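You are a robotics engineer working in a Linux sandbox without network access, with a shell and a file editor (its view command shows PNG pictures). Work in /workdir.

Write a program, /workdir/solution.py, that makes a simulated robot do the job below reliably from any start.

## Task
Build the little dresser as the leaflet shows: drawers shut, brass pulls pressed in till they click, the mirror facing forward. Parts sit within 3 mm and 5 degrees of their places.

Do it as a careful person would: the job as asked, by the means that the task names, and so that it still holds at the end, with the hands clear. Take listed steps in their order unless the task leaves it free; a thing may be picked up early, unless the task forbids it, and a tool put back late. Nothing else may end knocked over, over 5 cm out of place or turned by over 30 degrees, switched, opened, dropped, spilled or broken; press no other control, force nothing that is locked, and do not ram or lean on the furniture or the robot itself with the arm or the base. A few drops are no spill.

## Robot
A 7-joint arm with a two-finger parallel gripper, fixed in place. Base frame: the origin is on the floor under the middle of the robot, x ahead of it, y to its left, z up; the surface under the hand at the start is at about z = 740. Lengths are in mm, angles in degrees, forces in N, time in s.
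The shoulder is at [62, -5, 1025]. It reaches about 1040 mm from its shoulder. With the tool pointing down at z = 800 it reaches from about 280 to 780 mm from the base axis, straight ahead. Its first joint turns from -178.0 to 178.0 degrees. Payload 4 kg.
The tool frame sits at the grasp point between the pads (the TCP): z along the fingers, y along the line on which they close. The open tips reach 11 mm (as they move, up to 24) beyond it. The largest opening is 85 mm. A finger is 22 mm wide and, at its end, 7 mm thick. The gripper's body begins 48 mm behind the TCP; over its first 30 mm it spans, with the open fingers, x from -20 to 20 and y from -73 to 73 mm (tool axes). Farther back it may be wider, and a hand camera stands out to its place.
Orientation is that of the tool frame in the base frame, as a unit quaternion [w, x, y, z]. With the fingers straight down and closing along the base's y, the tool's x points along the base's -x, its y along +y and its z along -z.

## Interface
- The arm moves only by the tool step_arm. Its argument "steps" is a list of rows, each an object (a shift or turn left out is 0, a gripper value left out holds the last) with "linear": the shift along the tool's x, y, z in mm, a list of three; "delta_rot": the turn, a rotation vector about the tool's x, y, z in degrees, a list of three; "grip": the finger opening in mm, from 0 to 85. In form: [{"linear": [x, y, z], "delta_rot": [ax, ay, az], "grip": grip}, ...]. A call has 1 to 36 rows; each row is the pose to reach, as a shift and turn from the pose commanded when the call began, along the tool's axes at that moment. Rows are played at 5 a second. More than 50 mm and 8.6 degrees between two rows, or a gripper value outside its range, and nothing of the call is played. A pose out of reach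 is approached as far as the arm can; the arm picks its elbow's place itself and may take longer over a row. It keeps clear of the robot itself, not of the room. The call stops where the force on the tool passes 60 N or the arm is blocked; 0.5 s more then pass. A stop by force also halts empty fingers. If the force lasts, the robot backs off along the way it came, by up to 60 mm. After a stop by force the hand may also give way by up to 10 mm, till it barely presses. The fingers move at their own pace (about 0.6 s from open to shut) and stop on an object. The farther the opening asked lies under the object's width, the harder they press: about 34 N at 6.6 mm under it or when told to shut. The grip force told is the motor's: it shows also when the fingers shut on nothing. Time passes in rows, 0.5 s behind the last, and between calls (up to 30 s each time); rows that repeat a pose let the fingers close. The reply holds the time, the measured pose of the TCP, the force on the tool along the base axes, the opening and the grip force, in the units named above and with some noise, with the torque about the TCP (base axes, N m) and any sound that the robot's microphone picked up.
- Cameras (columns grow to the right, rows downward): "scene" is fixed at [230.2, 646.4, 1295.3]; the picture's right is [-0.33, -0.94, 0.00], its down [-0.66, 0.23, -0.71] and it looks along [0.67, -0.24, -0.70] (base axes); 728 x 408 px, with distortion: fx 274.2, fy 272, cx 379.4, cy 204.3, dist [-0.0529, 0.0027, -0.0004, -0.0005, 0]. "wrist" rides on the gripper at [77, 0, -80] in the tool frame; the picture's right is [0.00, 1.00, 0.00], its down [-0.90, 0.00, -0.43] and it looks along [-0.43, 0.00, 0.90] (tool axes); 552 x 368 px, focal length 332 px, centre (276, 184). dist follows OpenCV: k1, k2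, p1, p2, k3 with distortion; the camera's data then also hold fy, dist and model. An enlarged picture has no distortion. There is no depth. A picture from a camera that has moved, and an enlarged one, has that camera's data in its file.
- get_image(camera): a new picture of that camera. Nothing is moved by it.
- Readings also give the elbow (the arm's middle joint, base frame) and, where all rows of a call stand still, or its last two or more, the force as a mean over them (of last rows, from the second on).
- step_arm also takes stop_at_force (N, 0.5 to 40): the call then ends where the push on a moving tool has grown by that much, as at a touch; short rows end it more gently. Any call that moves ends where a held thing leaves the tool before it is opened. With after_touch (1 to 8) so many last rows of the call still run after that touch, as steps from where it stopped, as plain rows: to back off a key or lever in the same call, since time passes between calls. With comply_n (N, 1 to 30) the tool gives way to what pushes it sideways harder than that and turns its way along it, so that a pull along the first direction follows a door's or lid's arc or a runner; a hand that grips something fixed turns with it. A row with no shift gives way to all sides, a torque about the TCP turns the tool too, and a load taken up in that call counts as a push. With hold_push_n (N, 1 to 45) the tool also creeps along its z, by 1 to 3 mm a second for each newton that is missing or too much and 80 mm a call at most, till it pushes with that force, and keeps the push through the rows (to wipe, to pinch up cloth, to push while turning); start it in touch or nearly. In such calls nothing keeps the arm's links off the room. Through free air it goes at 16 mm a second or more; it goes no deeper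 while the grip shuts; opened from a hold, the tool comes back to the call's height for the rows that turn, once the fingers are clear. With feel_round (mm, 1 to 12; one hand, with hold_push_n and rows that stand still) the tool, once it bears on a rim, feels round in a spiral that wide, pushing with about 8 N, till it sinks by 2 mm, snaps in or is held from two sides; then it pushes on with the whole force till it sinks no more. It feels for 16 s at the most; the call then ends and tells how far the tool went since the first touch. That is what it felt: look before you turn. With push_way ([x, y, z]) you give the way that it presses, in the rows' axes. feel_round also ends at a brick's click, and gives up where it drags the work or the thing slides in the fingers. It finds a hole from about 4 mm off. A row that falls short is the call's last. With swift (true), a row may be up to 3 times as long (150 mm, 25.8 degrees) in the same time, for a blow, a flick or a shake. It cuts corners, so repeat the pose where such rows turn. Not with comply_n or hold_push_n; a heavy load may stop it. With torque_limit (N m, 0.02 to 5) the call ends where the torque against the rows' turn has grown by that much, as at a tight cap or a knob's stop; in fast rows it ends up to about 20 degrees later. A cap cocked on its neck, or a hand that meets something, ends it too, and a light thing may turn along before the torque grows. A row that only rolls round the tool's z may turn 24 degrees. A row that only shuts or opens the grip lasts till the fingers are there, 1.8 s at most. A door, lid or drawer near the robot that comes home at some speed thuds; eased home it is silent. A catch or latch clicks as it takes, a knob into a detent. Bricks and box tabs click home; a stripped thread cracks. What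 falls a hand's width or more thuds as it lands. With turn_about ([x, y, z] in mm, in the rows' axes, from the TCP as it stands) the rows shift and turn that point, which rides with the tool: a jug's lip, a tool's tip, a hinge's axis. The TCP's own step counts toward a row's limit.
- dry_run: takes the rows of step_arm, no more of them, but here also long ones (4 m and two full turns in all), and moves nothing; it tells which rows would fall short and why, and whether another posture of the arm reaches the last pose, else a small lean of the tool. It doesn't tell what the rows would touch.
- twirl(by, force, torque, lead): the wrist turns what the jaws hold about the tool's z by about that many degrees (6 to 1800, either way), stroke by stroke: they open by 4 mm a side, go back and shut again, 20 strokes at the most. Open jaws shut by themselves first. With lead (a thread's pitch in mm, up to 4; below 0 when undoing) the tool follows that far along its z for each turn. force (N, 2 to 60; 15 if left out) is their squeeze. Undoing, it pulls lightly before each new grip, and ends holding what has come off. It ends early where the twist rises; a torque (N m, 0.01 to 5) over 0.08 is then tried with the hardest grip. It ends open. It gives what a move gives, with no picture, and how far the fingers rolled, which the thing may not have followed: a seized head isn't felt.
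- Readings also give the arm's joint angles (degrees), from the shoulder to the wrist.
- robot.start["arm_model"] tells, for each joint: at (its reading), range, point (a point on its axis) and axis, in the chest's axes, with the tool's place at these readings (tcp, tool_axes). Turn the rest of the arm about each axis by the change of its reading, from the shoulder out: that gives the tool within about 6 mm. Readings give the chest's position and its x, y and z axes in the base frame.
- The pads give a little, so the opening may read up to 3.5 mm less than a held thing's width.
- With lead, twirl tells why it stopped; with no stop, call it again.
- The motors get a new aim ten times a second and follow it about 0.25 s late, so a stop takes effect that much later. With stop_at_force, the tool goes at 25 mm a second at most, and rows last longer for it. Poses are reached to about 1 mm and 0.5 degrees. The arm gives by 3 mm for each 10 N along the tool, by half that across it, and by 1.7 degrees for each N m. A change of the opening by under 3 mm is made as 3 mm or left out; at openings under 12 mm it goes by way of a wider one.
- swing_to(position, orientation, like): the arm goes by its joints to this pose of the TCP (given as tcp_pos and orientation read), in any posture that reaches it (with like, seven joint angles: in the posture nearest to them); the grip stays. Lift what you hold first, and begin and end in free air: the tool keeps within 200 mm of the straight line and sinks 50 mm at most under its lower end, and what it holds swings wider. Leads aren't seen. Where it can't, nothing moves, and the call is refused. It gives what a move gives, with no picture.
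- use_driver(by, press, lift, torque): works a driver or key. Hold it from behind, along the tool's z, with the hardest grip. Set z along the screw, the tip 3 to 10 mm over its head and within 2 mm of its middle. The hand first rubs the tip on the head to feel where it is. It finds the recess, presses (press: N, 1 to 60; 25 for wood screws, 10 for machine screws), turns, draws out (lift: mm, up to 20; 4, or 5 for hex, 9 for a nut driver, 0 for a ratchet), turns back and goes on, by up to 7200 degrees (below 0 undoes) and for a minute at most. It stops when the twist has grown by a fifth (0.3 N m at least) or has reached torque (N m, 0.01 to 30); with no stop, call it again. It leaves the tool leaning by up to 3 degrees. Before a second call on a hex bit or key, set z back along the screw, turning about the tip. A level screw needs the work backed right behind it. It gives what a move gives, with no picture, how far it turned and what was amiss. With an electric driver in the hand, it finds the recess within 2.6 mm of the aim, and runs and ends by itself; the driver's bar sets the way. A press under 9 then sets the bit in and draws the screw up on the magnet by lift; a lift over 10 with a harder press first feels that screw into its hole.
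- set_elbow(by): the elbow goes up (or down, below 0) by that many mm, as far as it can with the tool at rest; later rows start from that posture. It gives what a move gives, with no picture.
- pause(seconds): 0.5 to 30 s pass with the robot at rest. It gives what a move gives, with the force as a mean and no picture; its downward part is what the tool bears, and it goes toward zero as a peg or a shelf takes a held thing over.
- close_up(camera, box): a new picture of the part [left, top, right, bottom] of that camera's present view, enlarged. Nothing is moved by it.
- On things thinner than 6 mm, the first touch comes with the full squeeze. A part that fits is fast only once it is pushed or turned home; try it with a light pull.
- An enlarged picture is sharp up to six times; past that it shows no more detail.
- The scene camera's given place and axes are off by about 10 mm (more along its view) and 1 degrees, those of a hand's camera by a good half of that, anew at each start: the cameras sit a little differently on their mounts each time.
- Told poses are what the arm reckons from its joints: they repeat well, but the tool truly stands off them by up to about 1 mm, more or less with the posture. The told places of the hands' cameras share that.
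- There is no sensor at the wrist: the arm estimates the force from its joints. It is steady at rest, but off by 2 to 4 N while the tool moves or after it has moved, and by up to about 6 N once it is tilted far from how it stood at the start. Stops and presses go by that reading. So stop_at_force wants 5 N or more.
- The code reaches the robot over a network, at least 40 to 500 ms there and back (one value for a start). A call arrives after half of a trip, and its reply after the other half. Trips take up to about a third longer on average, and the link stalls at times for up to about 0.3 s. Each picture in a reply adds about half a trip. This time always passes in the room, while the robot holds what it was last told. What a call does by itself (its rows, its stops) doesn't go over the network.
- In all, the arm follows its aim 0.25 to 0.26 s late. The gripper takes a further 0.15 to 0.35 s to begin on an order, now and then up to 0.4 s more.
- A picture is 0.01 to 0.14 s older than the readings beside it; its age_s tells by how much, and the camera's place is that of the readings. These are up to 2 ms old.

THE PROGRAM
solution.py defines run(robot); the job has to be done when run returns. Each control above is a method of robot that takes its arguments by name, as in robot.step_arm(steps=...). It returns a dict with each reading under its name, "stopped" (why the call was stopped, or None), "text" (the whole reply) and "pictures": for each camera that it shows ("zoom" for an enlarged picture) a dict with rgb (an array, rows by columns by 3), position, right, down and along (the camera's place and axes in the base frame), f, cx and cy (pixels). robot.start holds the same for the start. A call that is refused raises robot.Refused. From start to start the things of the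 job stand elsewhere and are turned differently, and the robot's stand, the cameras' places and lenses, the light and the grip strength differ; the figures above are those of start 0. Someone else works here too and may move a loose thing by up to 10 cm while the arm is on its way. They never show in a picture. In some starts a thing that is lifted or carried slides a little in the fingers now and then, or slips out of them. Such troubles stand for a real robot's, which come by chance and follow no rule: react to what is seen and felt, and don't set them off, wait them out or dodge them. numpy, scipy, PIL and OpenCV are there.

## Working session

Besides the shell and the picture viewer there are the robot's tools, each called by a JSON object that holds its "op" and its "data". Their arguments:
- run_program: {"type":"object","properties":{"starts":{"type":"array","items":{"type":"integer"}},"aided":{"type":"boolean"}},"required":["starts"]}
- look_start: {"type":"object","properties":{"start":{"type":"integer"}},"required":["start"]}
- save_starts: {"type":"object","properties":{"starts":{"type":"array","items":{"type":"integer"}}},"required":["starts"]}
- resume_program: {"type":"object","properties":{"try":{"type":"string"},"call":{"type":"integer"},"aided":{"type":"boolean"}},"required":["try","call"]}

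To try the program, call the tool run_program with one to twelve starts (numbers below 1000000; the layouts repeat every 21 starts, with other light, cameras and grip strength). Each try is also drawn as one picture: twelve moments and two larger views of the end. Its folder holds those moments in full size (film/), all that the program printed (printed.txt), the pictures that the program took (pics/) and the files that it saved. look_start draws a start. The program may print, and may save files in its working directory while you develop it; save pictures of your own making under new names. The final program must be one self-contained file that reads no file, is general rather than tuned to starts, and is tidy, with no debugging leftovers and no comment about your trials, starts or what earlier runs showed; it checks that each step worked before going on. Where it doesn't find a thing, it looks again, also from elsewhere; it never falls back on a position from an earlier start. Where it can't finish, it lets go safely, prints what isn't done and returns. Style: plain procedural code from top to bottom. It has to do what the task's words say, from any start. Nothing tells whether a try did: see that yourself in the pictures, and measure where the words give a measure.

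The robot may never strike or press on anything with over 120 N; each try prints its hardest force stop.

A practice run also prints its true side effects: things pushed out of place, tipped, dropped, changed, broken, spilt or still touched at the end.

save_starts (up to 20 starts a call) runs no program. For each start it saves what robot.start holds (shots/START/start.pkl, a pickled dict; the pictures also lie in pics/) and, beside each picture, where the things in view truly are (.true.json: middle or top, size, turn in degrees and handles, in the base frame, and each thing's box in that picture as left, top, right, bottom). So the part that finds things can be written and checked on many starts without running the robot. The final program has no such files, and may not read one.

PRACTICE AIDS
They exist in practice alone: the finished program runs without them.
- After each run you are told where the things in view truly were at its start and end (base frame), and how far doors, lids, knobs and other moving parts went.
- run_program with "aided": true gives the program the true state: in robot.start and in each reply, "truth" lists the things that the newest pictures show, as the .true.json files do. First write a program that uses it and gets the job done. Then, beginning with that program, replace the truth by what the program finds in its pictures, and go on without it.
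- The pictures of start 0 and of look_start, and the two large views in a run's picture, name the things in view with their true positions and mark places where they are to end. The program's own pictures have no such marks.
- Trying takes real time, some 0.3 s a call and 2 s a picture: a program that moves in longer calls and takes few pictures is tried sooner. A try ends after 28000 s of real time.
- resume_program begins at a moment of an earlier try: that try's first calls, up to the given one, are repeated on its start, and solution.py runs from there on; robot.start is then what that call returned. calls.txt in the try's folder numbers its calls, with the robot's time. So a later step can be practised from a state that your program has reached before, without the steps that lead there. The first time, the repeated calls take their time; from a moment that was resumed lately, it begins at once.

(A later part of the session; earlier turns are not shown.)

```bash
cd /workdir; cat src/d_sight.py
```

```text
# ---------------------------------------------------------------- seeing

# Each colour as a line of points (log red/green, log green/blue), with the table's grey at zero.
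HUES = {GREY: [(-0.01, 0), (0.03, 0.04)], GREEN: [(-0.11, 0.06), (-0.45, 0.25)],
        RED: [(0.36, 0.1), (0.58, 0.3), (0.68, 0.6), (0.85, 1.4)],
        PALE: [(0.17, 0.26), (0.27, 0.42), (0.36, 0.4), (0.42, 0.6)],
        PURPLE: [(0.4, -0.15), (1.2, -0.3)], BRASS: [(0.17, 0.6), (0.3, 1.0), (0.45, 1.7)]}


def colour_table():
    """How likely each colour is, over a grid of hues in steps of 0.02 from -1."""
    grid = np.stack(np.meshgrid(*2 * [np.arange(150) * 0.02 - 1], indexing="ij"), 2)
    distance = []
    for line in HUES.values():
        points = np.concatenate([np.linspace(a, b, 20) for a, b in zip(line, line[1:])])
        distance.append(np.linalg.norm((grid[:, :, None] - points) * (1, 0.7), axis=3).min(2))
    likely = np.exp((np.min(distance, 0) - distance) / 0.025)
    likely /= likely.sum(0)
    return np.stack([*likely, np.full((150, 150), 0.5)], 2).astype(np.float32)


def colour_at(boxes, points):
    """The colour of the box that each point lies in, or -1."""
    inside = ((points[:, None] > boxes[:, 0:6:2]) & (points[:, None] < boxes[:, 1:6:2])).all(2)
    return np.where(inside.any(1), boxes[inside.argmax(1), 6], -1)


def box_edges(boxes):
    """Points on the outer edges and colour borders: places, ways, ways out, and edge numbers."""
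    found = [np.zeros((0, 9))]
    for box, axis, i, j in product(boxes, range(3), (0, 1), (0, 1)):
        u, v = (axis + 1) % 3, (axis + 2) % 3
        low, high = box[2 * axis] + 1, box[2 * axis + 1] - 1
        count = int((high - low) / 1.5)
        points = np.zeros((max(count, 0), 3))
        points[:, axis] = low + (np.arange(count) + 0.5) / max(count, 1) * (high - low)
        points[:, u], points[:, v] = box[2 * u + i], box[2 * v + j]
        corners = np.array([0.3 * (a * np.eye(3)[u] + b * np.eye(3)[v])
                            for a, b in product((-1, 1), repeat=2)])
        around = np.array([colour_at(boxes, points + corner) for corner in corners])
        filled = (around >= 0).sum(0)
        keep = (filled == 1) | ((filled < 4) & (around > box[6]).any(0))
        found.append(np.c_[points, np.tile(np.eye(3)[axis], (len(points), 1)),
                           (around < 0).T @ corners][keep])
    points, ways, outward = np.split(np.concatenate(found), 3, axis=1)
    numbers = np.unique(np.c_[points * (1 - ways), outward].round(1), axis=0, return_inverse=True)[1]
    return points, ways, outward, numbers.ravel()


def box_skin(boxes):
    """Points spread over the outer faces: places, normals as long as their areas, and colours."""
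    found = []
    for box, axis, end in product(boxes, range(3), (0, 1)):
        low, size = box[0:6:2], box[1:6:2] - box[0:6:2]
        area = size.prod() / size[axis]
        count = int(4 * np.sqrt(area)) + 1
        shares = np.insert((np.arange(1, count + 1)[:, None] * (0.7549, 0.5698)) % 1, axis, end, 1)
        points, normal = low + shares * size, (2 * end - 1) * np.eye(3)[axis]
        rows = np.c_[points, np.tile([*normal * area / count, box[6]], (count, 1))]
        found.append(rows[colour_at(boxes, points + 0.1 * normal) < 0])
    rows = np.concatenate(found)
    return rows[:, :3], rows[:, 3:6], rows[:, 6].astype(int)


COLOUR_TABLE = colour_table()
SKINS = {kind: box_skin(boxes) for kind, boxes in BOXES.items()}
# A pull is round: it has no edges to go by.
EDGES = {kind: box_edges(boxes[:0] if kind == "pull" else boxes) for kind, boxes in BOXES.items()}


def hues(rgb):
    logs = np.log(cv2.GaussianBlur(rgb.astype(np.float32), (0, 0), 0.7) + 6)
    return logs[..., :2] - logs[..., 1:]


def white_of(rgb):
    """The hue of the grey things in a picture."""
    all_hues = hues(rgb)[rgb.min(2) > 50]
    white = np.array([0, 0.05])
    for width in (0.12, 0.08, 0.05):
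        white = np.median(all_hues[np.abs(all_hues - white).max(1) < width], 0)
    return white


def project(view, points):
    """The pixels of points that are given in the camera's frame."""
    return view.centre + view.focus * points[..., :2] / np.maximum(points[..., 2:], 1)


def view_of(shot):
    """A picture with its camera, its colours and its gradients; the fingers are blanked out."""
    told = pose(shot["position"])
    told[:3, :3] = Rotation.from_matrix(np.c_[shot["right"], shot["down"], shot["along"]]).as_matrix()
    view = SimpleNamespace(told=told, tool=told @ inverse(MOUNT), focus=shot["f"], rgb=shot["rgb"],
                           centre=np.array([shot["cx"], shot["cy"]]) - 0.5)
    covered = np.zeros(view.rgb.shape[:2], np.uint8)
    for box in hand_boxes(state.reply["gripper_width"]):
        if box[4] > -60:
            corners = apply(inverse(MOUNT @ state.camera_error), list(product(*box[:6].reshape(3, 2))))
            cv2.fillConvexPoly(covered, cv2.convexHull(project(view, corners).astype(np.int32)), 1)
    view.free = cv2.dilate(covered, np.ones((7, 7), np.uint8)) == 0
    view.free[[0, 1, -2, -1]] = view.free[:, [0, 1, -2, -1]] = False
    cells = np.clip((hues(view.rgb) - state.white + 1.01) / 0.02, 0, 149).astype(int)
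    view.colours = COLOUR_TABLE[cells[..., 0], cells[..., 1]]
    view.colours[~view.free] = 0.4
    smooth = cv2.GaussianBlur(view.rgb.astype(np.float32), (0, 0), 0.6)
    level = cv2.GaussianBlur(smooth.mean(2), (0, 0), 6)[..., None] + 25
    view.slopes = [cv2.Scharr(smooth, -1, *order) / 32 / level * view.free[..., None]
                   for order in ((1, 0), (0, 1))]
    return view


def look(box=None):
    """A view from the hand camera, or an enlarged part of it."""
    if box is None:
        view = view_of(state.robot.get_image(camera="wrist")["pictures"]["wrist"])
    else:
        view = view_of(state.robot.close_up(camera="wrist", box=box)["pictures"]["zoom"])
    state.aim = view.tool
    if state.held:
        state.poses[state.held] = view.tool @ state.grasp
    return view


def camera_of(view):
    return view.told @ state.camera_error


def pixels_of(view, points):
    return project(view, apply(inverse(camera_of(view)), points))


def rays_of(view, pixels):
    """The points that these pixels show at a depth of 1."""
    flat = (np.reshape(pixels, (-1, 2)) - view.centre) / view.focus
    return apply(camera_of(view), np.c_[flat, np.ones(len(flat))])


def pixel_index(view, pixels):
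    """Row and column of the nearest pixels; those outside fall on the blanked border."""
    spots = np.clip(np.rint(pixels), 0, np.array(view.free.shape[::-1]) - 1).astype(int)
    return spots[..., 1], spots[..., 0]


def cast(eye, points, things):
    """Where rays from the eye through the points first hit (1 is at the point), and what colour."""
    rays = points - eye
    first = np.where(rays[:, 2] < 0, (state.table - 2 - eye[2]) / np.minimum(rays[:, 2], -1e-6), 1e6)
    colour = np.full(len(rays), GREY)
    for name, frame in things.items():
        boxes = boxes_of(name)
        start, ways = apply(inverse(frame), eye), rays @ frame[:3, :3] + 1e-9
        low, high = ((boxes[:, i:6:2] - start) / ways[:, None] for i in (0, 1))
        enter, leave = np.minimum(low, high).max(2), np.maximum(low, high).min(2)
        enter[(enter >= leave) | (enter < 0)] = np.inf
        nearer = enter.min(1) < first
        first[nearer], colour[nearer] = enter.min(1)[nearer], boxes[enter.argmin(1), 6][nearer]
    return first, colour


def things_near(point, distance=260):
    return {name: frame for name, frame in state.poses.items()
            if np.linalg.norm(frame[:2, 3] - point[:2]) < distance or name == state.held}


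def edge_lines(name, things, view, reach):
    """Short search lines across those edges of one of the things that should show in a view.

    Along each line, `evidence` tells how well an edge between the expected colours shows.
    """
    points, ways, outward, numbers = EDGES[kind_of(name)]
    camera, frame = camera_of(view), things[name]
    seen = apply(inverse(camera) @ frame, points)
    pixels = project(view, seen)
    along = project(view, apply(inverse(camera) @ frame, points + ways)) - pixels
    length = np.linalg.norm(along, axis=1) + 1e-9
    spaced = np.diff(np.floor(np.cumsum(np.minimum(length * 1.5 / 5, 1))), prepend=0) > 0
    keep = np.nonzero(spaced & view.free[pixel_index(view, pixels)] & (seen[:, 2] > 30))[0]
    keep = keep[cast(camera[:3, 3], apply(frame, (points + outward)[keep]), things)[0] > 0.999]
    if len(keep) < 4:
        return None
    seen, pixels, along = seen[keep], pixels[keep], along[keep] / length[keep, None]
    edge = numbers[keep] + 1000 * list(things).index(name)
    normal = along[:, ::-1] * (-1, 1)

    probes = pixels + np.array([-3.5, -1.2, 1.2, 3.5])[:, None, None] * normal
    beyond_a, a, b, beyond_b = cast(camera[:3, 3], rays_of(view, probes), things)[1].reshape(4, -1)
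    stride = 0.5 if reach <= 8 else 1.0
    steps = np.arange(-int(reach), int(reach) + 0.1, stride)
    spots = (pixels[:, None] + steps[:, None] * normal[:, None]).astype(np.float32)
    gx, gy = (sum(cv2.remap(slope, (spots + by * along[:, None]).astype(np.float32), None,
                            cv2.INTER_LINEAR) for by in (-1.5, 0, 1.5)) / 3 for slope in view.slopes)
    across = np.linalg.norm(gx * normal[:, None, :1] + gy * normal[:, None, 1:], axis=2)
    strength = across ** 3 / ((gx ** 2 + gy ** 2).sum(2) + 1e-6)
    before, after = (pixel_index(view, spots + by * normal[:, None]) for by in (-2, 2))
    a0, a1, b0, b1 = (view.colours[(*at, colour[:, None])] for colour in (a, b) for at in (before, after))
    border = np.maximum(a0 * (1 - a1) * (a != GREY)[:, None], b1 * (1 - b0) * (b != GREY)[:, None])
    agreement = np.where((a == b)[:, None], 0.5 * np.maximum(a0, a1), border)
    evidence = strength / (strength + 0.05) * (0.15 + 0.85 * agreement)
    keep = (a != b) | ((a == beyond_a) & (b == beyond_b))
    return SimpleNamespace(view=view, steps=steps, **{key: value[keep] for key, value in dict(
        seen=seen, pixels=pixels, normal=normal, edge=edge,
        strength=strength, evidence=evidence, border=a != b).items()})


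def sensitivity(lines, pivot):
    """How many pixels each edge point moves along its line per mm and per degree at the pivot."""
    x, y, z = lines.seen.T
    nx, ny = lines.normal.T
    to_pivot = inverse(pivot) @ camera_of(lines.view)
    way = (np.c_[nx, ny, -(nx * x + ny * y) / z] * (lines.view.focus / z)[:, None]) @ to_pivot[:3, :3].T
    return np.c_[way, np.radians(np.cross(apply(to_pivot, lines.seen), way))]


def nearest_edges(lines, width):
    """For each line the offset of the likeliest edge, and how much it counts."""
    left, middle, right = lines.strength[:, :-2], lines.strength[:, 1:-1], lines.strength[:, 2:]
    worth = lines.evidence[:, 1:-1] * ((middle >= left) & (middle > right))
    best = np.arange(len(worth)), (worth / (1 + (lines.steps[1:-1] / width) ** 2)).argmax(1)
    fine = 0.5 * (left - right)[best] / np.minimum((left - 2 * middle + right)[best], -1e-9)
    return lines.steps[1:-1][best[1]] + np.clip(fine, -1, 1) * np.diff(lines.steps)[0], worth[best]


def with_riders(name, frame):
    """A thing's pose, with those of the parts that are in it or on it."""
    return {name: frame, **{part: frame @ place for part, place in state.riders.get(name, {}).items()}}


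def note(name, frame):
    """Notes where a thing is; what rides on it goes along."""
    state.poses.update(with_riders(name, frame))
    for stand, riders in state.riders.items():
        if name in riders:
            riders[name] = inverse(state.poses[stand]) @ frame


def fit(name, frame, views, spread, pivot=None):
    """Fits a thing's edges to the views, from a guess that may be off by `spread` at the pivot.

    Gives the pose, the share of the expected edges that were found there, and the matches.
    """
    pivot = frame if pivot is None else pivot
    spread = np.array(spread, float)
    error = np.zeros(6)

    def lines_now(scale):
        group = with_riders(name, moved(pivot, error) @ inverse(pivot) @ frame)
        things = {**things_near(frame[:3, 3]), **group}
        doubt = 2.5 * scale * (spread[:3].max() + 1.5 * spread[3:].max())
        found = [edge_lines(part, things, view, np.clip(doubt * view.focus / np.linalg.norm(
            middle_of(part, place) - view.told[:3, 3]), 5, 60))
            for part, place in group.items() for view in views]
        return [(lines, sensitivity(lines, moved(pivot, error))) for lines in found
                if lines and len(lines.seen)]

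    for scale in (1, 0.6, 0.3, 0.12):
        trials = state.random.normal(size=(1200, 6)) * spread * scale
        trials[:300] *= 0.3
        score = -0.5 * (((error + trials) / spread) ** 2).sum(1)
        for lines, slope in lines_now(scale):
            moves = slope @ trials.T
            width = np.maximum(0.3 * moves.std(1), 0.8)[:, None, None]
            fade = 1 + ((lines.steps[:, None] - lines.steps) / width) ** 2
            cells = np.rint((moves - lines.steps[0]) / np.diff(lines.steps)[0]).astype(int)
            score += 2 * np.take_along_axis((lines.evidence[:, None] / fade).max(2),
                                            np.clip(cells, 0, len(lines.steps) - 1), 1).sum(0)
        error += trials[np.argsort(-score)[:4]].mean(0)

    for width in (2.5, 1.5, 1.2):
        matches = [(lines, slope, *nearest_edges(lines, width)) for lines, slope in lines_now(0)]
        if not matches:
            return frame, 0, []
        slope, gap, worth = (np.concatenate(column) for column in list(zip(*matches))[1:])
        scale = np.concatenate([m[0].view.focus / m[0].seen[:, 2] for m in matches])
        noise = np.hypot(0.5, 0.25 * scale)
        # Each edge may be off as a whole, by its rounding or its lighting.
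        edge = np.unique(np.concatenate([m[0].edge for m in matches]), return_inverse=True)[1]
        terms = np.c_[slope, np.eye(edge.max() + 1)[edge] * np.hypot(0.2, 0.2 * scale)[:, None]]
        firmness = np.r_[spread ** -2, np.ones(edge.max() + 1)]
        step = np.zeros(6)
        for _ in range(5):
            weight = 4 * worth / (1 + ((gap - slope @ step) / (width * noise)) ** 2) ** 2
            step = np.linalg.solve(terms.T * weight @ terms + np.diag(firmness), terms.T @ (weight * gap)
                                   - firmness * np.pad(error, (0, edge.max() + 1)))[:6]
        error += step
    border = np.concatenate([m[0].border for m in matches])
    hit = (np.abs(gap - slope @ step) < 2.2 * noise) & (worth > np.where(border, 0.15, 0.08))
    counts = np.where(border, 1, 0.3)
    return moved(pivot, error) @ inverse(pivot) @ frame, counts @ hit / (counts.sum() + 2), matches


def colour_match(name, frame, view, moves=np.zeros((1, 3)), rays=300):
    """How well a view shows the colours of a thing at this pose, for each of some small shifts."""
    things = with_riders(name, frame)
    targets = []
    for part, place in things.items():
        boxes = boxes_of(part)
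        picks = boxes[state.random.integers(len(boxes), size=rays // len(things))]
        targets.append(apply(place, state.random.uniform(picks[:, 0:6:2] - 8, picks[:, 1:6:2] + 8)))
    targets = np.concatenate(targets)
    colour = cast(camera_of(view)[:3, 3], targets, things)[1]
    middle = middle_of(name, frame)
    pixels = pixels_of(view, targets) + (pixels_of(view, middle + moves) - pixels_of(view, middle))[:, None]
    weight = (colour != GLASS) / np.maximum(np.bincount(colour)[colour], rays / 12)
    return view.colours[(*pixel_index(view, pixels), colour)] @ weight / max(weight.sum(), 2)


def best_view(point, views):
    """The view that shows the surroundings of a point most freely."""
    ring = point + 70 * np.array(list(product((-1, -0.4, 0.4, 1), (-1, -0.4, 0.4, 1), (0,))))
    return max(views, key=lambda view: view.free[pixel_index(view, pixels_of(view, ring))].mean()
               - np.linalg.norm(view.told[:3, 3] - point) / 3000)


def search(name, views, around, radius):
    """A few poses on the table, best first, at which the views show the colours of a thing."""
    rest = RESTING.get(kind_of(name), np.eye(4))
    middle = middle_of(name, rest)
    group = with_riders(name, rest)
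    own = np.setdiff1d(np.concatenate([boxes_of(part)[:, 6] for part in group]), (GREY, GLASS))
    others = obstacles(without=[*group, "table", "leaflet"])
    square = np.array(list(product(np.linspace(-1, 1, 9), np.linspace(-1, 1, 9), (0,))))
    found = []
    for x, y in product(np.arange(-radius, radius + 1, 50), repeat=2):
        spot = np.array([around[0] + x, around[1] + y, state.table + middle[2]])
        if (not 180 < np.linalg.norm((spot - state.shoulder)[:2]) < 950
                or clearance(shift(*spot), np.array([[-1, 1, -1, 1, -99, 1]]), others) < 0):
            continue
        view = best_view(spot, views)
        at = pixel_index(view, pixels_of(view, spot + max(35, middle[2]) * square))
        if (view.colours[at][:, own.astype(int)].sum(1) * view.free[at]).mean() > 0.08:
            for yaw in range(0, 360, 10):
                frame = shift(*spot) @ turn(z=yaw) @ shift(*-middle) @ rest
                scores = colour_match(name, frame, view, 24 * square)
                found.append((scores.max(), shift(*24 * square[scores.argmax()]) @ frame))
    distinct = []
    for score, frame in sorted(found, key=lambda entry: -entry[0]):
        if score < 0.55 or len(distinct) == 4:
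            break
        if (all(d > 40 or a > 35 for d, a in (apart(frame, other) for other in distinct))
                and clearance(frame, boxes_of(name), others) > -12):
            distinct.append(frame)
    return distinct


def face_right_way(name, view):
    """Turns the noted top or pull holder half round if its holes or pins show on the other side."""
    def fitness(frame):
        if name == "top":
            holes = pixels_of(view, apply(frame, list(product((-72, -68, 68, 72), (35, 39), (20,)))))
            return -view.rgb[pixel_index(view, holes)][view.free[pixel_index(view, holes)], 0].mean()
        heads = apply(frame, list(product((-46, -34, -6, 6, 34, 46), (-10, -7), (16,))))
        return view.colours[pixel_index(view, pixels_of(view, heads))][:, BRASS].mean()

    if name in ("top", "pull holder"):
        note(name, max(state.poses[name], state.poses[name] @ turn(z=180), key=fitness))


def find(name, views, around, radius):
    """Looks for a thing on the table and notes its pose; tells whether it was found."""
    best_merit, best = 0.9 if name == "leaflet" else 1.25, None
    for frame in search(name, views, around, radius):
        view = best_view(middle_of(name, frame), views)
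        for spread in ((6, 6, 2, 0.4, 0.4, 4), (2, 2, 2, 0.4, 0.4, 1.5)):
            frame, share, _ = fit(name, frame, [view], spread)
        merit = share + colour_match(name, frame, view, rays=2000)[0]
        if merit > best_merit:
            best_merit, best = merit, (frame, view)
    if best:
        note(name, best[0])
        face_right_way(name, best[1])
    return best is not None


def pad_middle(view):
    """How far beside the TCP the pads' middle shows, by the lines where rubber and metal meet."""
    opening = state.reply["gripper_width"]
    lines = []
    for side in (-1, 1):
        y, z = np.meshgrid(side * (opening / 2 + np.arange(-1, 4.5, 0.1)),
                           tips(opening) - np.arange(10, 30))
        pixels = pixels_of(view, apply(view.tool, np.stack([np.full(y.shape, 11), y, z], 2)))
        light = cv2.remap(view.rgb.mean(2), pixels.astype(np.float32), None, cv2.INTER_CUBIC).mean(0)
        lines.append(np.average(y[0], weights=np.maximum(np.gradient(light), 1e-3) ** 3))
    return np.mean(lines)


def solve_camera(sightings, plinth):
    """The camera's error on its mount and the plinth's pose that suit the fits of all views."""
    def misses(x):
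        found = []
        for frame, (lines, _, gap, worth) in sightings:
            to_camera = inverse(moved(lines.view.told, x[:6])) @ moved(plinth, x[6:])
            seen = apply(to_camera @ inverse(frame) @ camera_of(lines.view), lines.seen)
            miss = ((project(lines.view, seen) - lines.pixels) * lines.normal).sum(1) - gap
            found.append(miss * np.sqrt(worth))
        return found

    spread = np.array([3, 3, 3, 0.3, 0.3, 0.3, 20, 20, 0.5, 0.03, 0.03, 5])
    x = least_squares(lambda x: np.concatenate([*misses(x), x / spread]), np.zeros(12),
                      loss="soft_l1", f_scale=0.7).x
    return moved(np.eye(4), x[:6]), moved(plinth, x[6:]), max(np.median(np.abs(m)) for m in misses(x))


def upright(frame):
    return shift(*frame[:3, 3]) @ turn(z=bearing(frame[:3, 0]))


def resting(name, frame):
    """The nearest pose in which the thing rests on the table."""
    return (shift(z=state.table - frame[2, 3]) @ upright(frame)
            @ RESTING.get(kind_of(name), np.eye(4)))
```

```bash
cd /workdir; cat src/dd_loose.py src/e_round.py
```

```text
# ---------------------------------------------------------------- seeing a part in any pose

QUARTER_TURNS = np.array([turn(*by) for by in Rotation.create_group("O").as_rotvec(degrees=True)])
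RIMS = np.array([(radius * np.cos(angle), y, radius * np.sin(angle))
                 for radius, y in ((6.5, -14), (7.55, -13.55), (8, -12.5), (8, -1.5), (7.55, -0.45), (6.5, 0),
                                   (2.7, 7), (1.8, 8))
                 for angle in np.arange(40) * np.pi / 20])


def spread_out(image, radii):
    """Lets the peaks of an image fade out over these radii."""
    return np.max([cv2.dilate(image, cv2.getStructuringElement(cv2.MORPH_ELLIPSE, (2 * r + 1,) * 2))
                   * np.float32(1 - i / len(radii)) for i, r in enumerate(radii)], 0)


def clues(name, view):
    """What a view shows that the known things, apart from this one, do not account for.

    `colours` tells by pixel and colour how much a surface there would explain, `edges` does so
    by pixel and direction, coarsely and finely, and `depth` tells how far off the known things are.
    """
    things = {other: frame for other, frame in state.poses.items() if other != name}
    height, width = view.free.shape
    grid = np.stack(np.meshgrid(np.arange(1.5, width, 4), np.arange(1.5, height, 4)), 2)
    depth, colour = (cv2.resize(np.float32(found).reshape(grid.shape[:2]), (width, height),
                                interpolation=cv2.INTER_NEAREST)
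                     for found in cast(camera_of(view)[:3, 3], rays_of(view, grid), things))
    expected = cv2.dilate(np.float32(colour[..., None] == np.arange(GLASS)), np.ones((7, 7)))
    colours = view.colours - (view.colours[..., :GLASS] * expected).max(2, keepdims=True)
    colours[..., GLASS] = 0
    colours[~view.free] = 0

    explained = np.zeros(view.free.shape, np.uint8)
    for lines in filter(None, (edge_lines(other, things, view, 5) for other in things)):
        explained[pixel_index(view, lines.pixels)] = 1
    explained = cv2.dilate(explained, np.ones((6, 6), np.uint8))[..., None]
    gx, gy = view.slopes
    across = np.stack([np.linalg.norm(gy * np.cos(angle) - gx * np.sin(angle), axis=2)
                       for angle in np.float32(np.arange(8) * np.pi / 8)], 2)
    strength = across ** 5 / ((gx ** 2 + gy ** 2).sum(2, keepdims=True) ** 2 + 1e-9)
    evidence = strength / (strength + 0.06)
    colours -= 1.5 * explained * evidence.max(2, keepdims=True)
    evidence *= 1 - np.float32(0.7) * explained
    edges = [(spread_out(evidence, radii) - 0.2) * view.free[..., None]
             for radii in ((1, 3, 5, 8), (0, 1, 2))]
    return SimpleNamespace(view=view, colours=colours, edges=edges,
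                           depth=cv2.dilate(depth, np.ones((5, 5))))


def likeness(name, frames, all_clues, fine=True, most=600):
    """How well a part at each of these poses would account for the clues; goes by `most` points."""
    (points, normals, colours), (corners, ways, outward, _) = (
        [column[::len(column) // most + 1] for column in table[kind_of(name)]]
        for table in (SKINS, EDGES))
    skin_step, edge_step = (len(table[kind_of(name)][0]) // most + 1 for table in (SKINS, EDGES))
    scores = []
    for batch in np.array_split(frames, len(frames) * most // 100000 + 1):
        score = 0
        for clue in all_clues:
            local = np.float32(inverse(camera_of(clue.view)) @ batch)
            axes, origin = local[:, :3, :3].transpose(0, 2, 1), local[:, None, :3, 3]
            eye = -origin @ local[:, :3, :3]

            seen = np.float32(points) @ axes + origin
            at = pixel_index(clue.view, project(clue.view, seen))
            area = np.maximum(eye[:, 0] @ normals.T - (points * normals).sum(1), 0)
            area *= (seen[..., 2] < clue.depth[at] + 8) / np.maximum(seen[..., 2], 20) ** 3
            score += 0.1 * skin_step * clue.view.focus ** 2 * (area * clue.colours[(*at, colours)]).sum(1)

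            seen = np.float32(corners) @ axes + origin
            pixels = project(clue.view, seen)
            at = pixel_index(clue.view, pixels)
            dx, dy = np.moveaxis(project(clue.view, seen + np.float32(ways) @ axes) - pixels, 2, 0)
            shown = ((eye - corners) * outward > 0).any(2) & (seen[..., 2] < clue.depth[at] + 8)
            direction = np.rint(np.arctan2(dy, dx) * 8 / np.pi).astype(int) % 8
            score += 1.5 * edge_step * (np.hypot(dx, dy) * shown * clue.edges[fine][(*at, direction)]).sum(1)
        scores.append(score)
    return np.concatenate(scores)


def jitter(frames, pivot, spread, count):
    """For each pose, itself and others that are shifted and turned at random at a point of the part."""
    steps = state.random.normal(size=(len(frames) * count, 6)) * spread
    steps *= state.random.uniform(0.2, 1.3, (len(steps), 1))
    steps[::count] = 0
    moves = np.tile(np.eye(4), (len(steps), 1, 1))
    moves[:, :3, :3] = Rotation.from_rotvec(steps[:, 3:], degrees=True).as_matrix()
    moves[:, :3, 3] = steps[:, :3]
    return np.repeat(frames, count, 0) @ pivot @ moves @ inverse(pivot)


def climb(name, frames, all_clues, pivot, spread, rounds, **detail):
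    """Improves each of the poses by random steps that get smaller; gives them best first."""
    frames = np.reshape(frames, (-1, 4, 4))
    for scale in np.geomspace(1, 0.2, rounds):
        trials = jitter(frames, pivot, scale * np.array(spread), 30)
        scores = likeness(name, trials, all_clues, **detail).reshape(-1, 30)
        frames = trials[scores.argmax(1) + 30 * np.arange(len(frames))]
    return frames[np.argsort(-scores.max(1))]


def proof(name, frame, view):
    """How well the edges of a part show at this pose; a short edge counts nearly like a long one."""
    lines = edge_lines(name, {**things_near(frame[:3, 3]), name: frame}, view, 5)
    if not lines or not len(lines.seen):
        return 0
    gap, worth = nearest_edges(lines, 1.5)
    noise = np.hypot(0.65, 0.33 * view.focus / lines.seen[:, 2])
    found = np.minimum(worth / np.where(lines.border, 0.35, 0.15), 1) * np.exp(-0.5 * (gap / noise) ** 2)
    _, edge, counts = np.unique(lines.edge, return_inverse=True, return_counts=True)
    return np.sum(np.where(lines.border, found - 0.55, found / 2 - 0.2) / np.sqrt(counts[edge]))


def fit_pull(name, frame, views, spread):
    """Fits the outline of a pull to the brass patch nearest to it in each view.

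    Gives the pose, and by how many mm the outlines still differ.
    """
    ways = about("z", np.arange(32) * np.pi / 16)[:, :2, 0]
    pivot = shift(*middle_of(name))
    spread = np.array(spread)
    reaches = []
    for view in views:
        colours = clues(name, view).colours
        labels = cv2.connectedComponents(np.uint8(colours[..., BRASS] + colours[..., PALE] > 0.2))[1]
        pixels = np.argwhere(labels)[:, ::-1]
        if len(pixels):
            middle = middle_of(name, frame)
            scale = view.focus / np.linalg.norm(middle - view.told[:3, 3])
            distance = np.linalg.norm(pixels - pixels_of(view, middle), axis=1) / scale
            patch = np.bincount(labels[labels > 0], 1 / (64 + distance ** 2)).argmax()
            reaches.append((view, scale, (pixels[labels[labels > 0] == patch] @ ways.T).max(0) + 0.4))

    def pose_for(x):
        return frame @ moved(pivot, x * spread) @ inverse(pivot)

    def misses(x):
        return np.concatenate([((pixels_of(view, apply(pose_for(x), RIMS)) @ ways.T).max(0) - reach) / scale
                               for view, scale, reach in reaches] + [0.15 * x])

    best = min((least_squares(misses, start, loss="soft_l1", f_scale=0.2)
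                for start in np.outer((0, -1, 1), (0, 0, 0, 0, 0, 1))), key=lambda result: result.cost)
    return pose_for(best.x), np.abs(best.fun[:-6]).mean() if reaches else np.inf


def guesses(name, clue, count):
    """Random poses in which a fallen part could lie where a view shows its colours."""
    size = np.ptp(corners_of(name), axis=0)
    own = np.maximum(clue.colours[..., np.unique(SKINS[kind_of(name)][2])].max(2), 0)
    weight = cv2.GaussianBlur(own, (0, 0), np.median(size) / 10 + 1).ravel().astype(float) ** 2 + 1e-4
    spots = state.random.choice(len(weight), count, p=weight / weight.sum())
    eye = camera_of(clue.view)[:3, 3]
    rays = rays_of(clue.view, np.column_stack(np.unravel_index(spots, own.shape)[::-1])) - eye
    ground = np.maximum(eye[2] + rays[:, 2] * clue.depth.ravel()[spots], state.table)

    chance = np.abs(QUARTER_TURNS[:, 2, :3]) @ (1 / size)
    faces = QUARTER_TURNS[state.random.choice(24, count, p=chance / chance.sum()), :3, :3]
    tilts = state.random.normal(size=(count, 3)) * state.random.choice((0, 10, 25), (count, 1))
    frames = np.tile(np.eye(4), (count, 1, 1))
    frames[:, :3, :3] = (about("z", state.random.uniform(0, 2 * np.pi, count))
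                         @ Rotation.from_rotvec(tilts, degrees=True).as_matrix() @ faces)
    height = ground + np.abs(frames[:, 2, :3]) @ size / 2 + state.random.choice((0, 0, 20), count)
    frames[:, :3, 3] = eye + rays * ((height - eye[2]) / np.minimum(rays[:, 2], -0.1))[:, None]
    return frames @ shift(*-middle_of(name))


def coverage(name, frame, clue):
    """The area that a part at this pose would fill in a view, and the share of it that shows so."""
    view = clue.view
    pixels = pixels_of(view, corners_of(name, frame))
    grid = np.stack(np.meshgrid(*np.linspace(pixels.min(0), pixels.max(0), 80).T), 2).reshape(-1, 2)
    at = pixel_index(view, grid)
    depth, colour = cast(camera_of(view)[:3, 3], rays_of(view, grid), {name: frame})
    shown = (colour != GREY) & (colour != GLASS) & (depth < clue.depth[at] + 8) & view.free[at]
    area = np.ptp(pixels, axis=0).prod() * np.sum((depth[shown] / view.focus) ** 2) / len(grid)
    return area, clue.colours[(*at, colour)][shown].sum() / max(shown.sum(), 1)


def locate(name, views, guess=None):
    """The pose in which the views best show a part, however it lies, and how convincing that is."""
    all_clues = [clues(name, view) for view in views]
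    pivot = shift(*middle_of(name))
    extent = np.ptp(corners_of(name), axis=0)
    size = np.linalg.norm(extent)
    others = obstacles(without=[name, "table"])

    def best_of(frames, count, **detail):
        return frames[np.argsort(-likeness(name, frames, all_clues, **detail))[:count]]

    def spread(share):
        return share * np.repeat((size, 90), 3)

    def fitted(frame):
        if kind_of(name) == "pull":
            frame = fit_pull(name, frame, views, (3, 3, 3, 15, 0, 15))[0]
        else:
            frame = fit(name, frame, views, (3, 3, 3, 1.5, 1.5, 1.5), frame @ pivot)[0]
        sunk = max(-clearance(frame, boxes_of(name), others)[0],
                   state.table - apply(frame, SKINS[kind_of(name)][0])[:, 2].min())
        merit = np.mean([proof(name, frame, clue.view) + 2 * np.prod(coverage(name, frame, clue)) / size
                         for clue in all_clues])
        return frame, merit - 0.5 * max(sunk - 2.5, 0)

    frames = np.concatenate([best_of(guesses(name, clue, 5000), 15, fine=False, most=100)
                             for clue in all_clues])
    if guess is not None:
        frames = np.concatenate([frames, guess[None]])
    frames = climb(name, frames, all_clues, pivot, spread(0.1), 12, fine=False, most=150)
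    # A part looks much the same when it is turned over.
    overturns = pivot @ QUARTER_TURNS @ inverse(pivot)
    frames = best_of((frames[:6:2, None] @ overturns).reshape(-1, 4, 4), 72 if size < 30 else 30, fine=False)
    frames = climb(name, frames, all_clues, pivot, spread(0.05), 10, fine=False, most=250)
    frames = climb(name, frames[:12], all_clues, pivot, spread(0.02), 10)
    found = [fitted(frame) for frame in frames[:6]]
    alike = np.abs(np.abs(QUARTER_TURNS[:, :3, :3]) @ extent - extent).max(1) < 0.1 * size
    found += [fitted(frame) for frame in max(found, key=lambda entry: entry[1])[0] @ overturns[alike]]
    frame, merit = max(found, key=lambda entry: entry[1])
    areas, shares = np.transpose([coverage(name, frame, clue) for clue in all_clues])
    return frame, areas @ shares / (areas.sum() + size), merit


# ---------------------------------------------------------------- looking round

LOOSE = ("plinth", "drawer 1", "drawer 2", "drawer 3", "top", "rack", "post holder", "pull holder",
         "leaflet")
SWEEPS = (np.linspace(-45, 85, 5), np.linspace(-70, 110, 7))


def viewpoint(point, heading, slant, distance):
    """The tool's pose from which the camera looks at a point, `slant` off the vertical."""
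    tool = downward(heading, slant + 25.5)
    camera = tool @ MOUNT
    return shift(*(point - distance * camera[:3, 2] - camera[:3, 3])) @ tool


def views_from(tools, most=99):
    """Views from the first of these poses that the arm can get to."""
    views = []
    for tool in tools:
        if (len(views) < most and posture(tool)[1] > 3
                and room_along(tool[None], obstacles())[0] > 20 and travel(tool)):
            views.append(look())
    return views


def views_of(name, frame, distance, most):
    """A few views from above of a thing at this pose, from ways that differ."""
    point = middle_of(name, frame)
    screens = {other: place for other, place in things_near(point).items()
               if other not in with_riders(name, frame)}
    outward = bearing(point - state.shoulder)
    views, ways = [], []
    for slant, heading in ((-5, 0), *product((-28, 25), (70, -70, 0, 110, -110, 35, -35, 150, -150))):
        tool = viewpoint(point, outward + heading, slant, distance)
        camera = tool @ MOUNT
        if (len(views) < most and all(way @ camera[:3, 2] < 0.93 for way in ways)
                and cast(camera[:3, 3], point[None], screens)[0] > 1 - 60 / distance
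                and (found := views_from([tool]))):
            views += found
            ways.append(camera[:3, 2])
    return views


def sweep(azimuths):
    """Views of the whole table, the near half first."""
    views = []
    for reach, slant, order in ((420, -5, 1), (720, 25, -1)):
        views += views_from([viewpoint(
            apply(turn(z=azimuth), (reach, 0, state.table)) + state.shoulder * (1, 1, 0),
            azimuth, slant, 530) for azimuth in azimuths[::order]])
    return views


def survey():
    """Sweeps the camera over the table until all things of the kit are found."""
    views = []
    for azimuths in SWEEPS:
        views += sweep(azimuths)
        missing = [name for name in LOOSE
                   if name not in state.poses and not find(name, views, state.shoulder, 900)]
        if not missing:
            break
    if set(missing) - {"leaflet"}:
        raise Trouble(f"not found: {', '.join(missing)}")
    state.unseen = 0
    return views


def find_again(name):
    """Looks for a thing that is no longer where it stood on the table; tells whether it was found."""
    before = state.poses[name]
    middle = middle_of(name, before)
    state.unseen = 0 if name in STEPS else 180
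    views, found = [], False
    for distance, most, radius in ((480, 1, 150), (540, 3, 300)):
        if not found:
            views += views_of(name, before, distance, most)
            found = bool(views) and find(name, views, middle, radius)
    if found and name == "plinth" and apart(before, state.poses[name])[1] > 90:
        note(name, state.poses[name] @ turn(z=180))
    state.unseen = 0
    return found


def seek(name):
    """Looks for a missing part, near where it last was and then all over the table."""
    last = shift(*state.lost[name][:2], state.table + 20) @ shift(*-middle_of(name))
    distance = 130 + np.linalg.norm(np.ptp(corners_of(name), axis=0))
    state.unseen = 150
    for azimuths in (None, *SWEEPS):
        views = views_of(name, last, 300 + distance / 2, 3) if azimuths is None else sweep(azimuths)
        frame = locate(name, views)[0] if views else None
        for _ in range(2 * (frame is not None)):
            state.poses[name], state.unseen = frame, 0
            views = views_of(name, frame, distance, 4)
            del state.poses[name]
            guess, (frame, merit, _) = frame, locate(name, views, frame) if views else (frame, 0, 0)
            if np.linalg.norm(middle_of(name, frame) - middle_of(name, guess)) < 40:
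                break
        if frame is not None and merit > 0.5:
            del state.lost[name]
            return note(name, tidied(name, frame))
    raise Trouble(f"the {name} is not to be found")


def calibrate():
    """Finds how the camera sits on the hand, from views of the plinth from all sides."""
    for _ in range(3):
        plinth = resting("plinth", state.poses["plinth"])
        outward = bearing(plinth[:3, 3] - state.shoulder)
        views = views_from([viewpoint(
            apply(shift(*plinth[:3, 3]) @ turn(z=outward), (x, y, 0)), outward + heading, slant, distance)
            for heading, slant, distance, x, y in (
                (130, 0, 320, 0, 0), (90, -25, 350, 0, -50), (45, 0, 290, -50, 40),
                (0, 15, 310, 50, -60), (0, -25, 400, 0, 70), (-45, -25, 350, -60, -40),
                (-90, 5, 300, 60, 30), (-130, -15, 330, 0, 0), (-60, -20, 200, -30, -50),
                (0, -20, 190, 50, 40), (60, -20, 200, -40, 50))])
        sightings = []
        for view in views:
            frame = fit("plinth", plinth, [view], (9, 9, 5, 0.8, 0.8, 1.5))[0]
            frame, share, matches = fit("plinth", frame, [view], (2, 2, 2, 0.5, 0.5, 0.5))
            if share > 0.5:
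                sightings.append((frame, matches[0]))
        if len(sightings) >= max(4, len(views) - 1):
            error, plinth, miss = solve_camera(sightings, plinth)
            if miss < 0.6:
                state.camera_error = error
                state.pad_middle = np.median([pad_middle(view) for view in views])
                return note("plinth", resting("plinth", plinth))
        if not find_again("plinth"):
            break
    raise Trouble("the views of the plinth do not agree")


def refine(name, views, spread=(2.5, 2.5, 0.7, 0.15, 0.15, 1)):
    """Measures a thing on the table anew; tells whether it is still about where it was."""
    frame, share, _ = fit(name, resting(name, state.poses[name]), views, spread)
    if share > 0.5:
        note(name, frame)
    return share > 0.5
```

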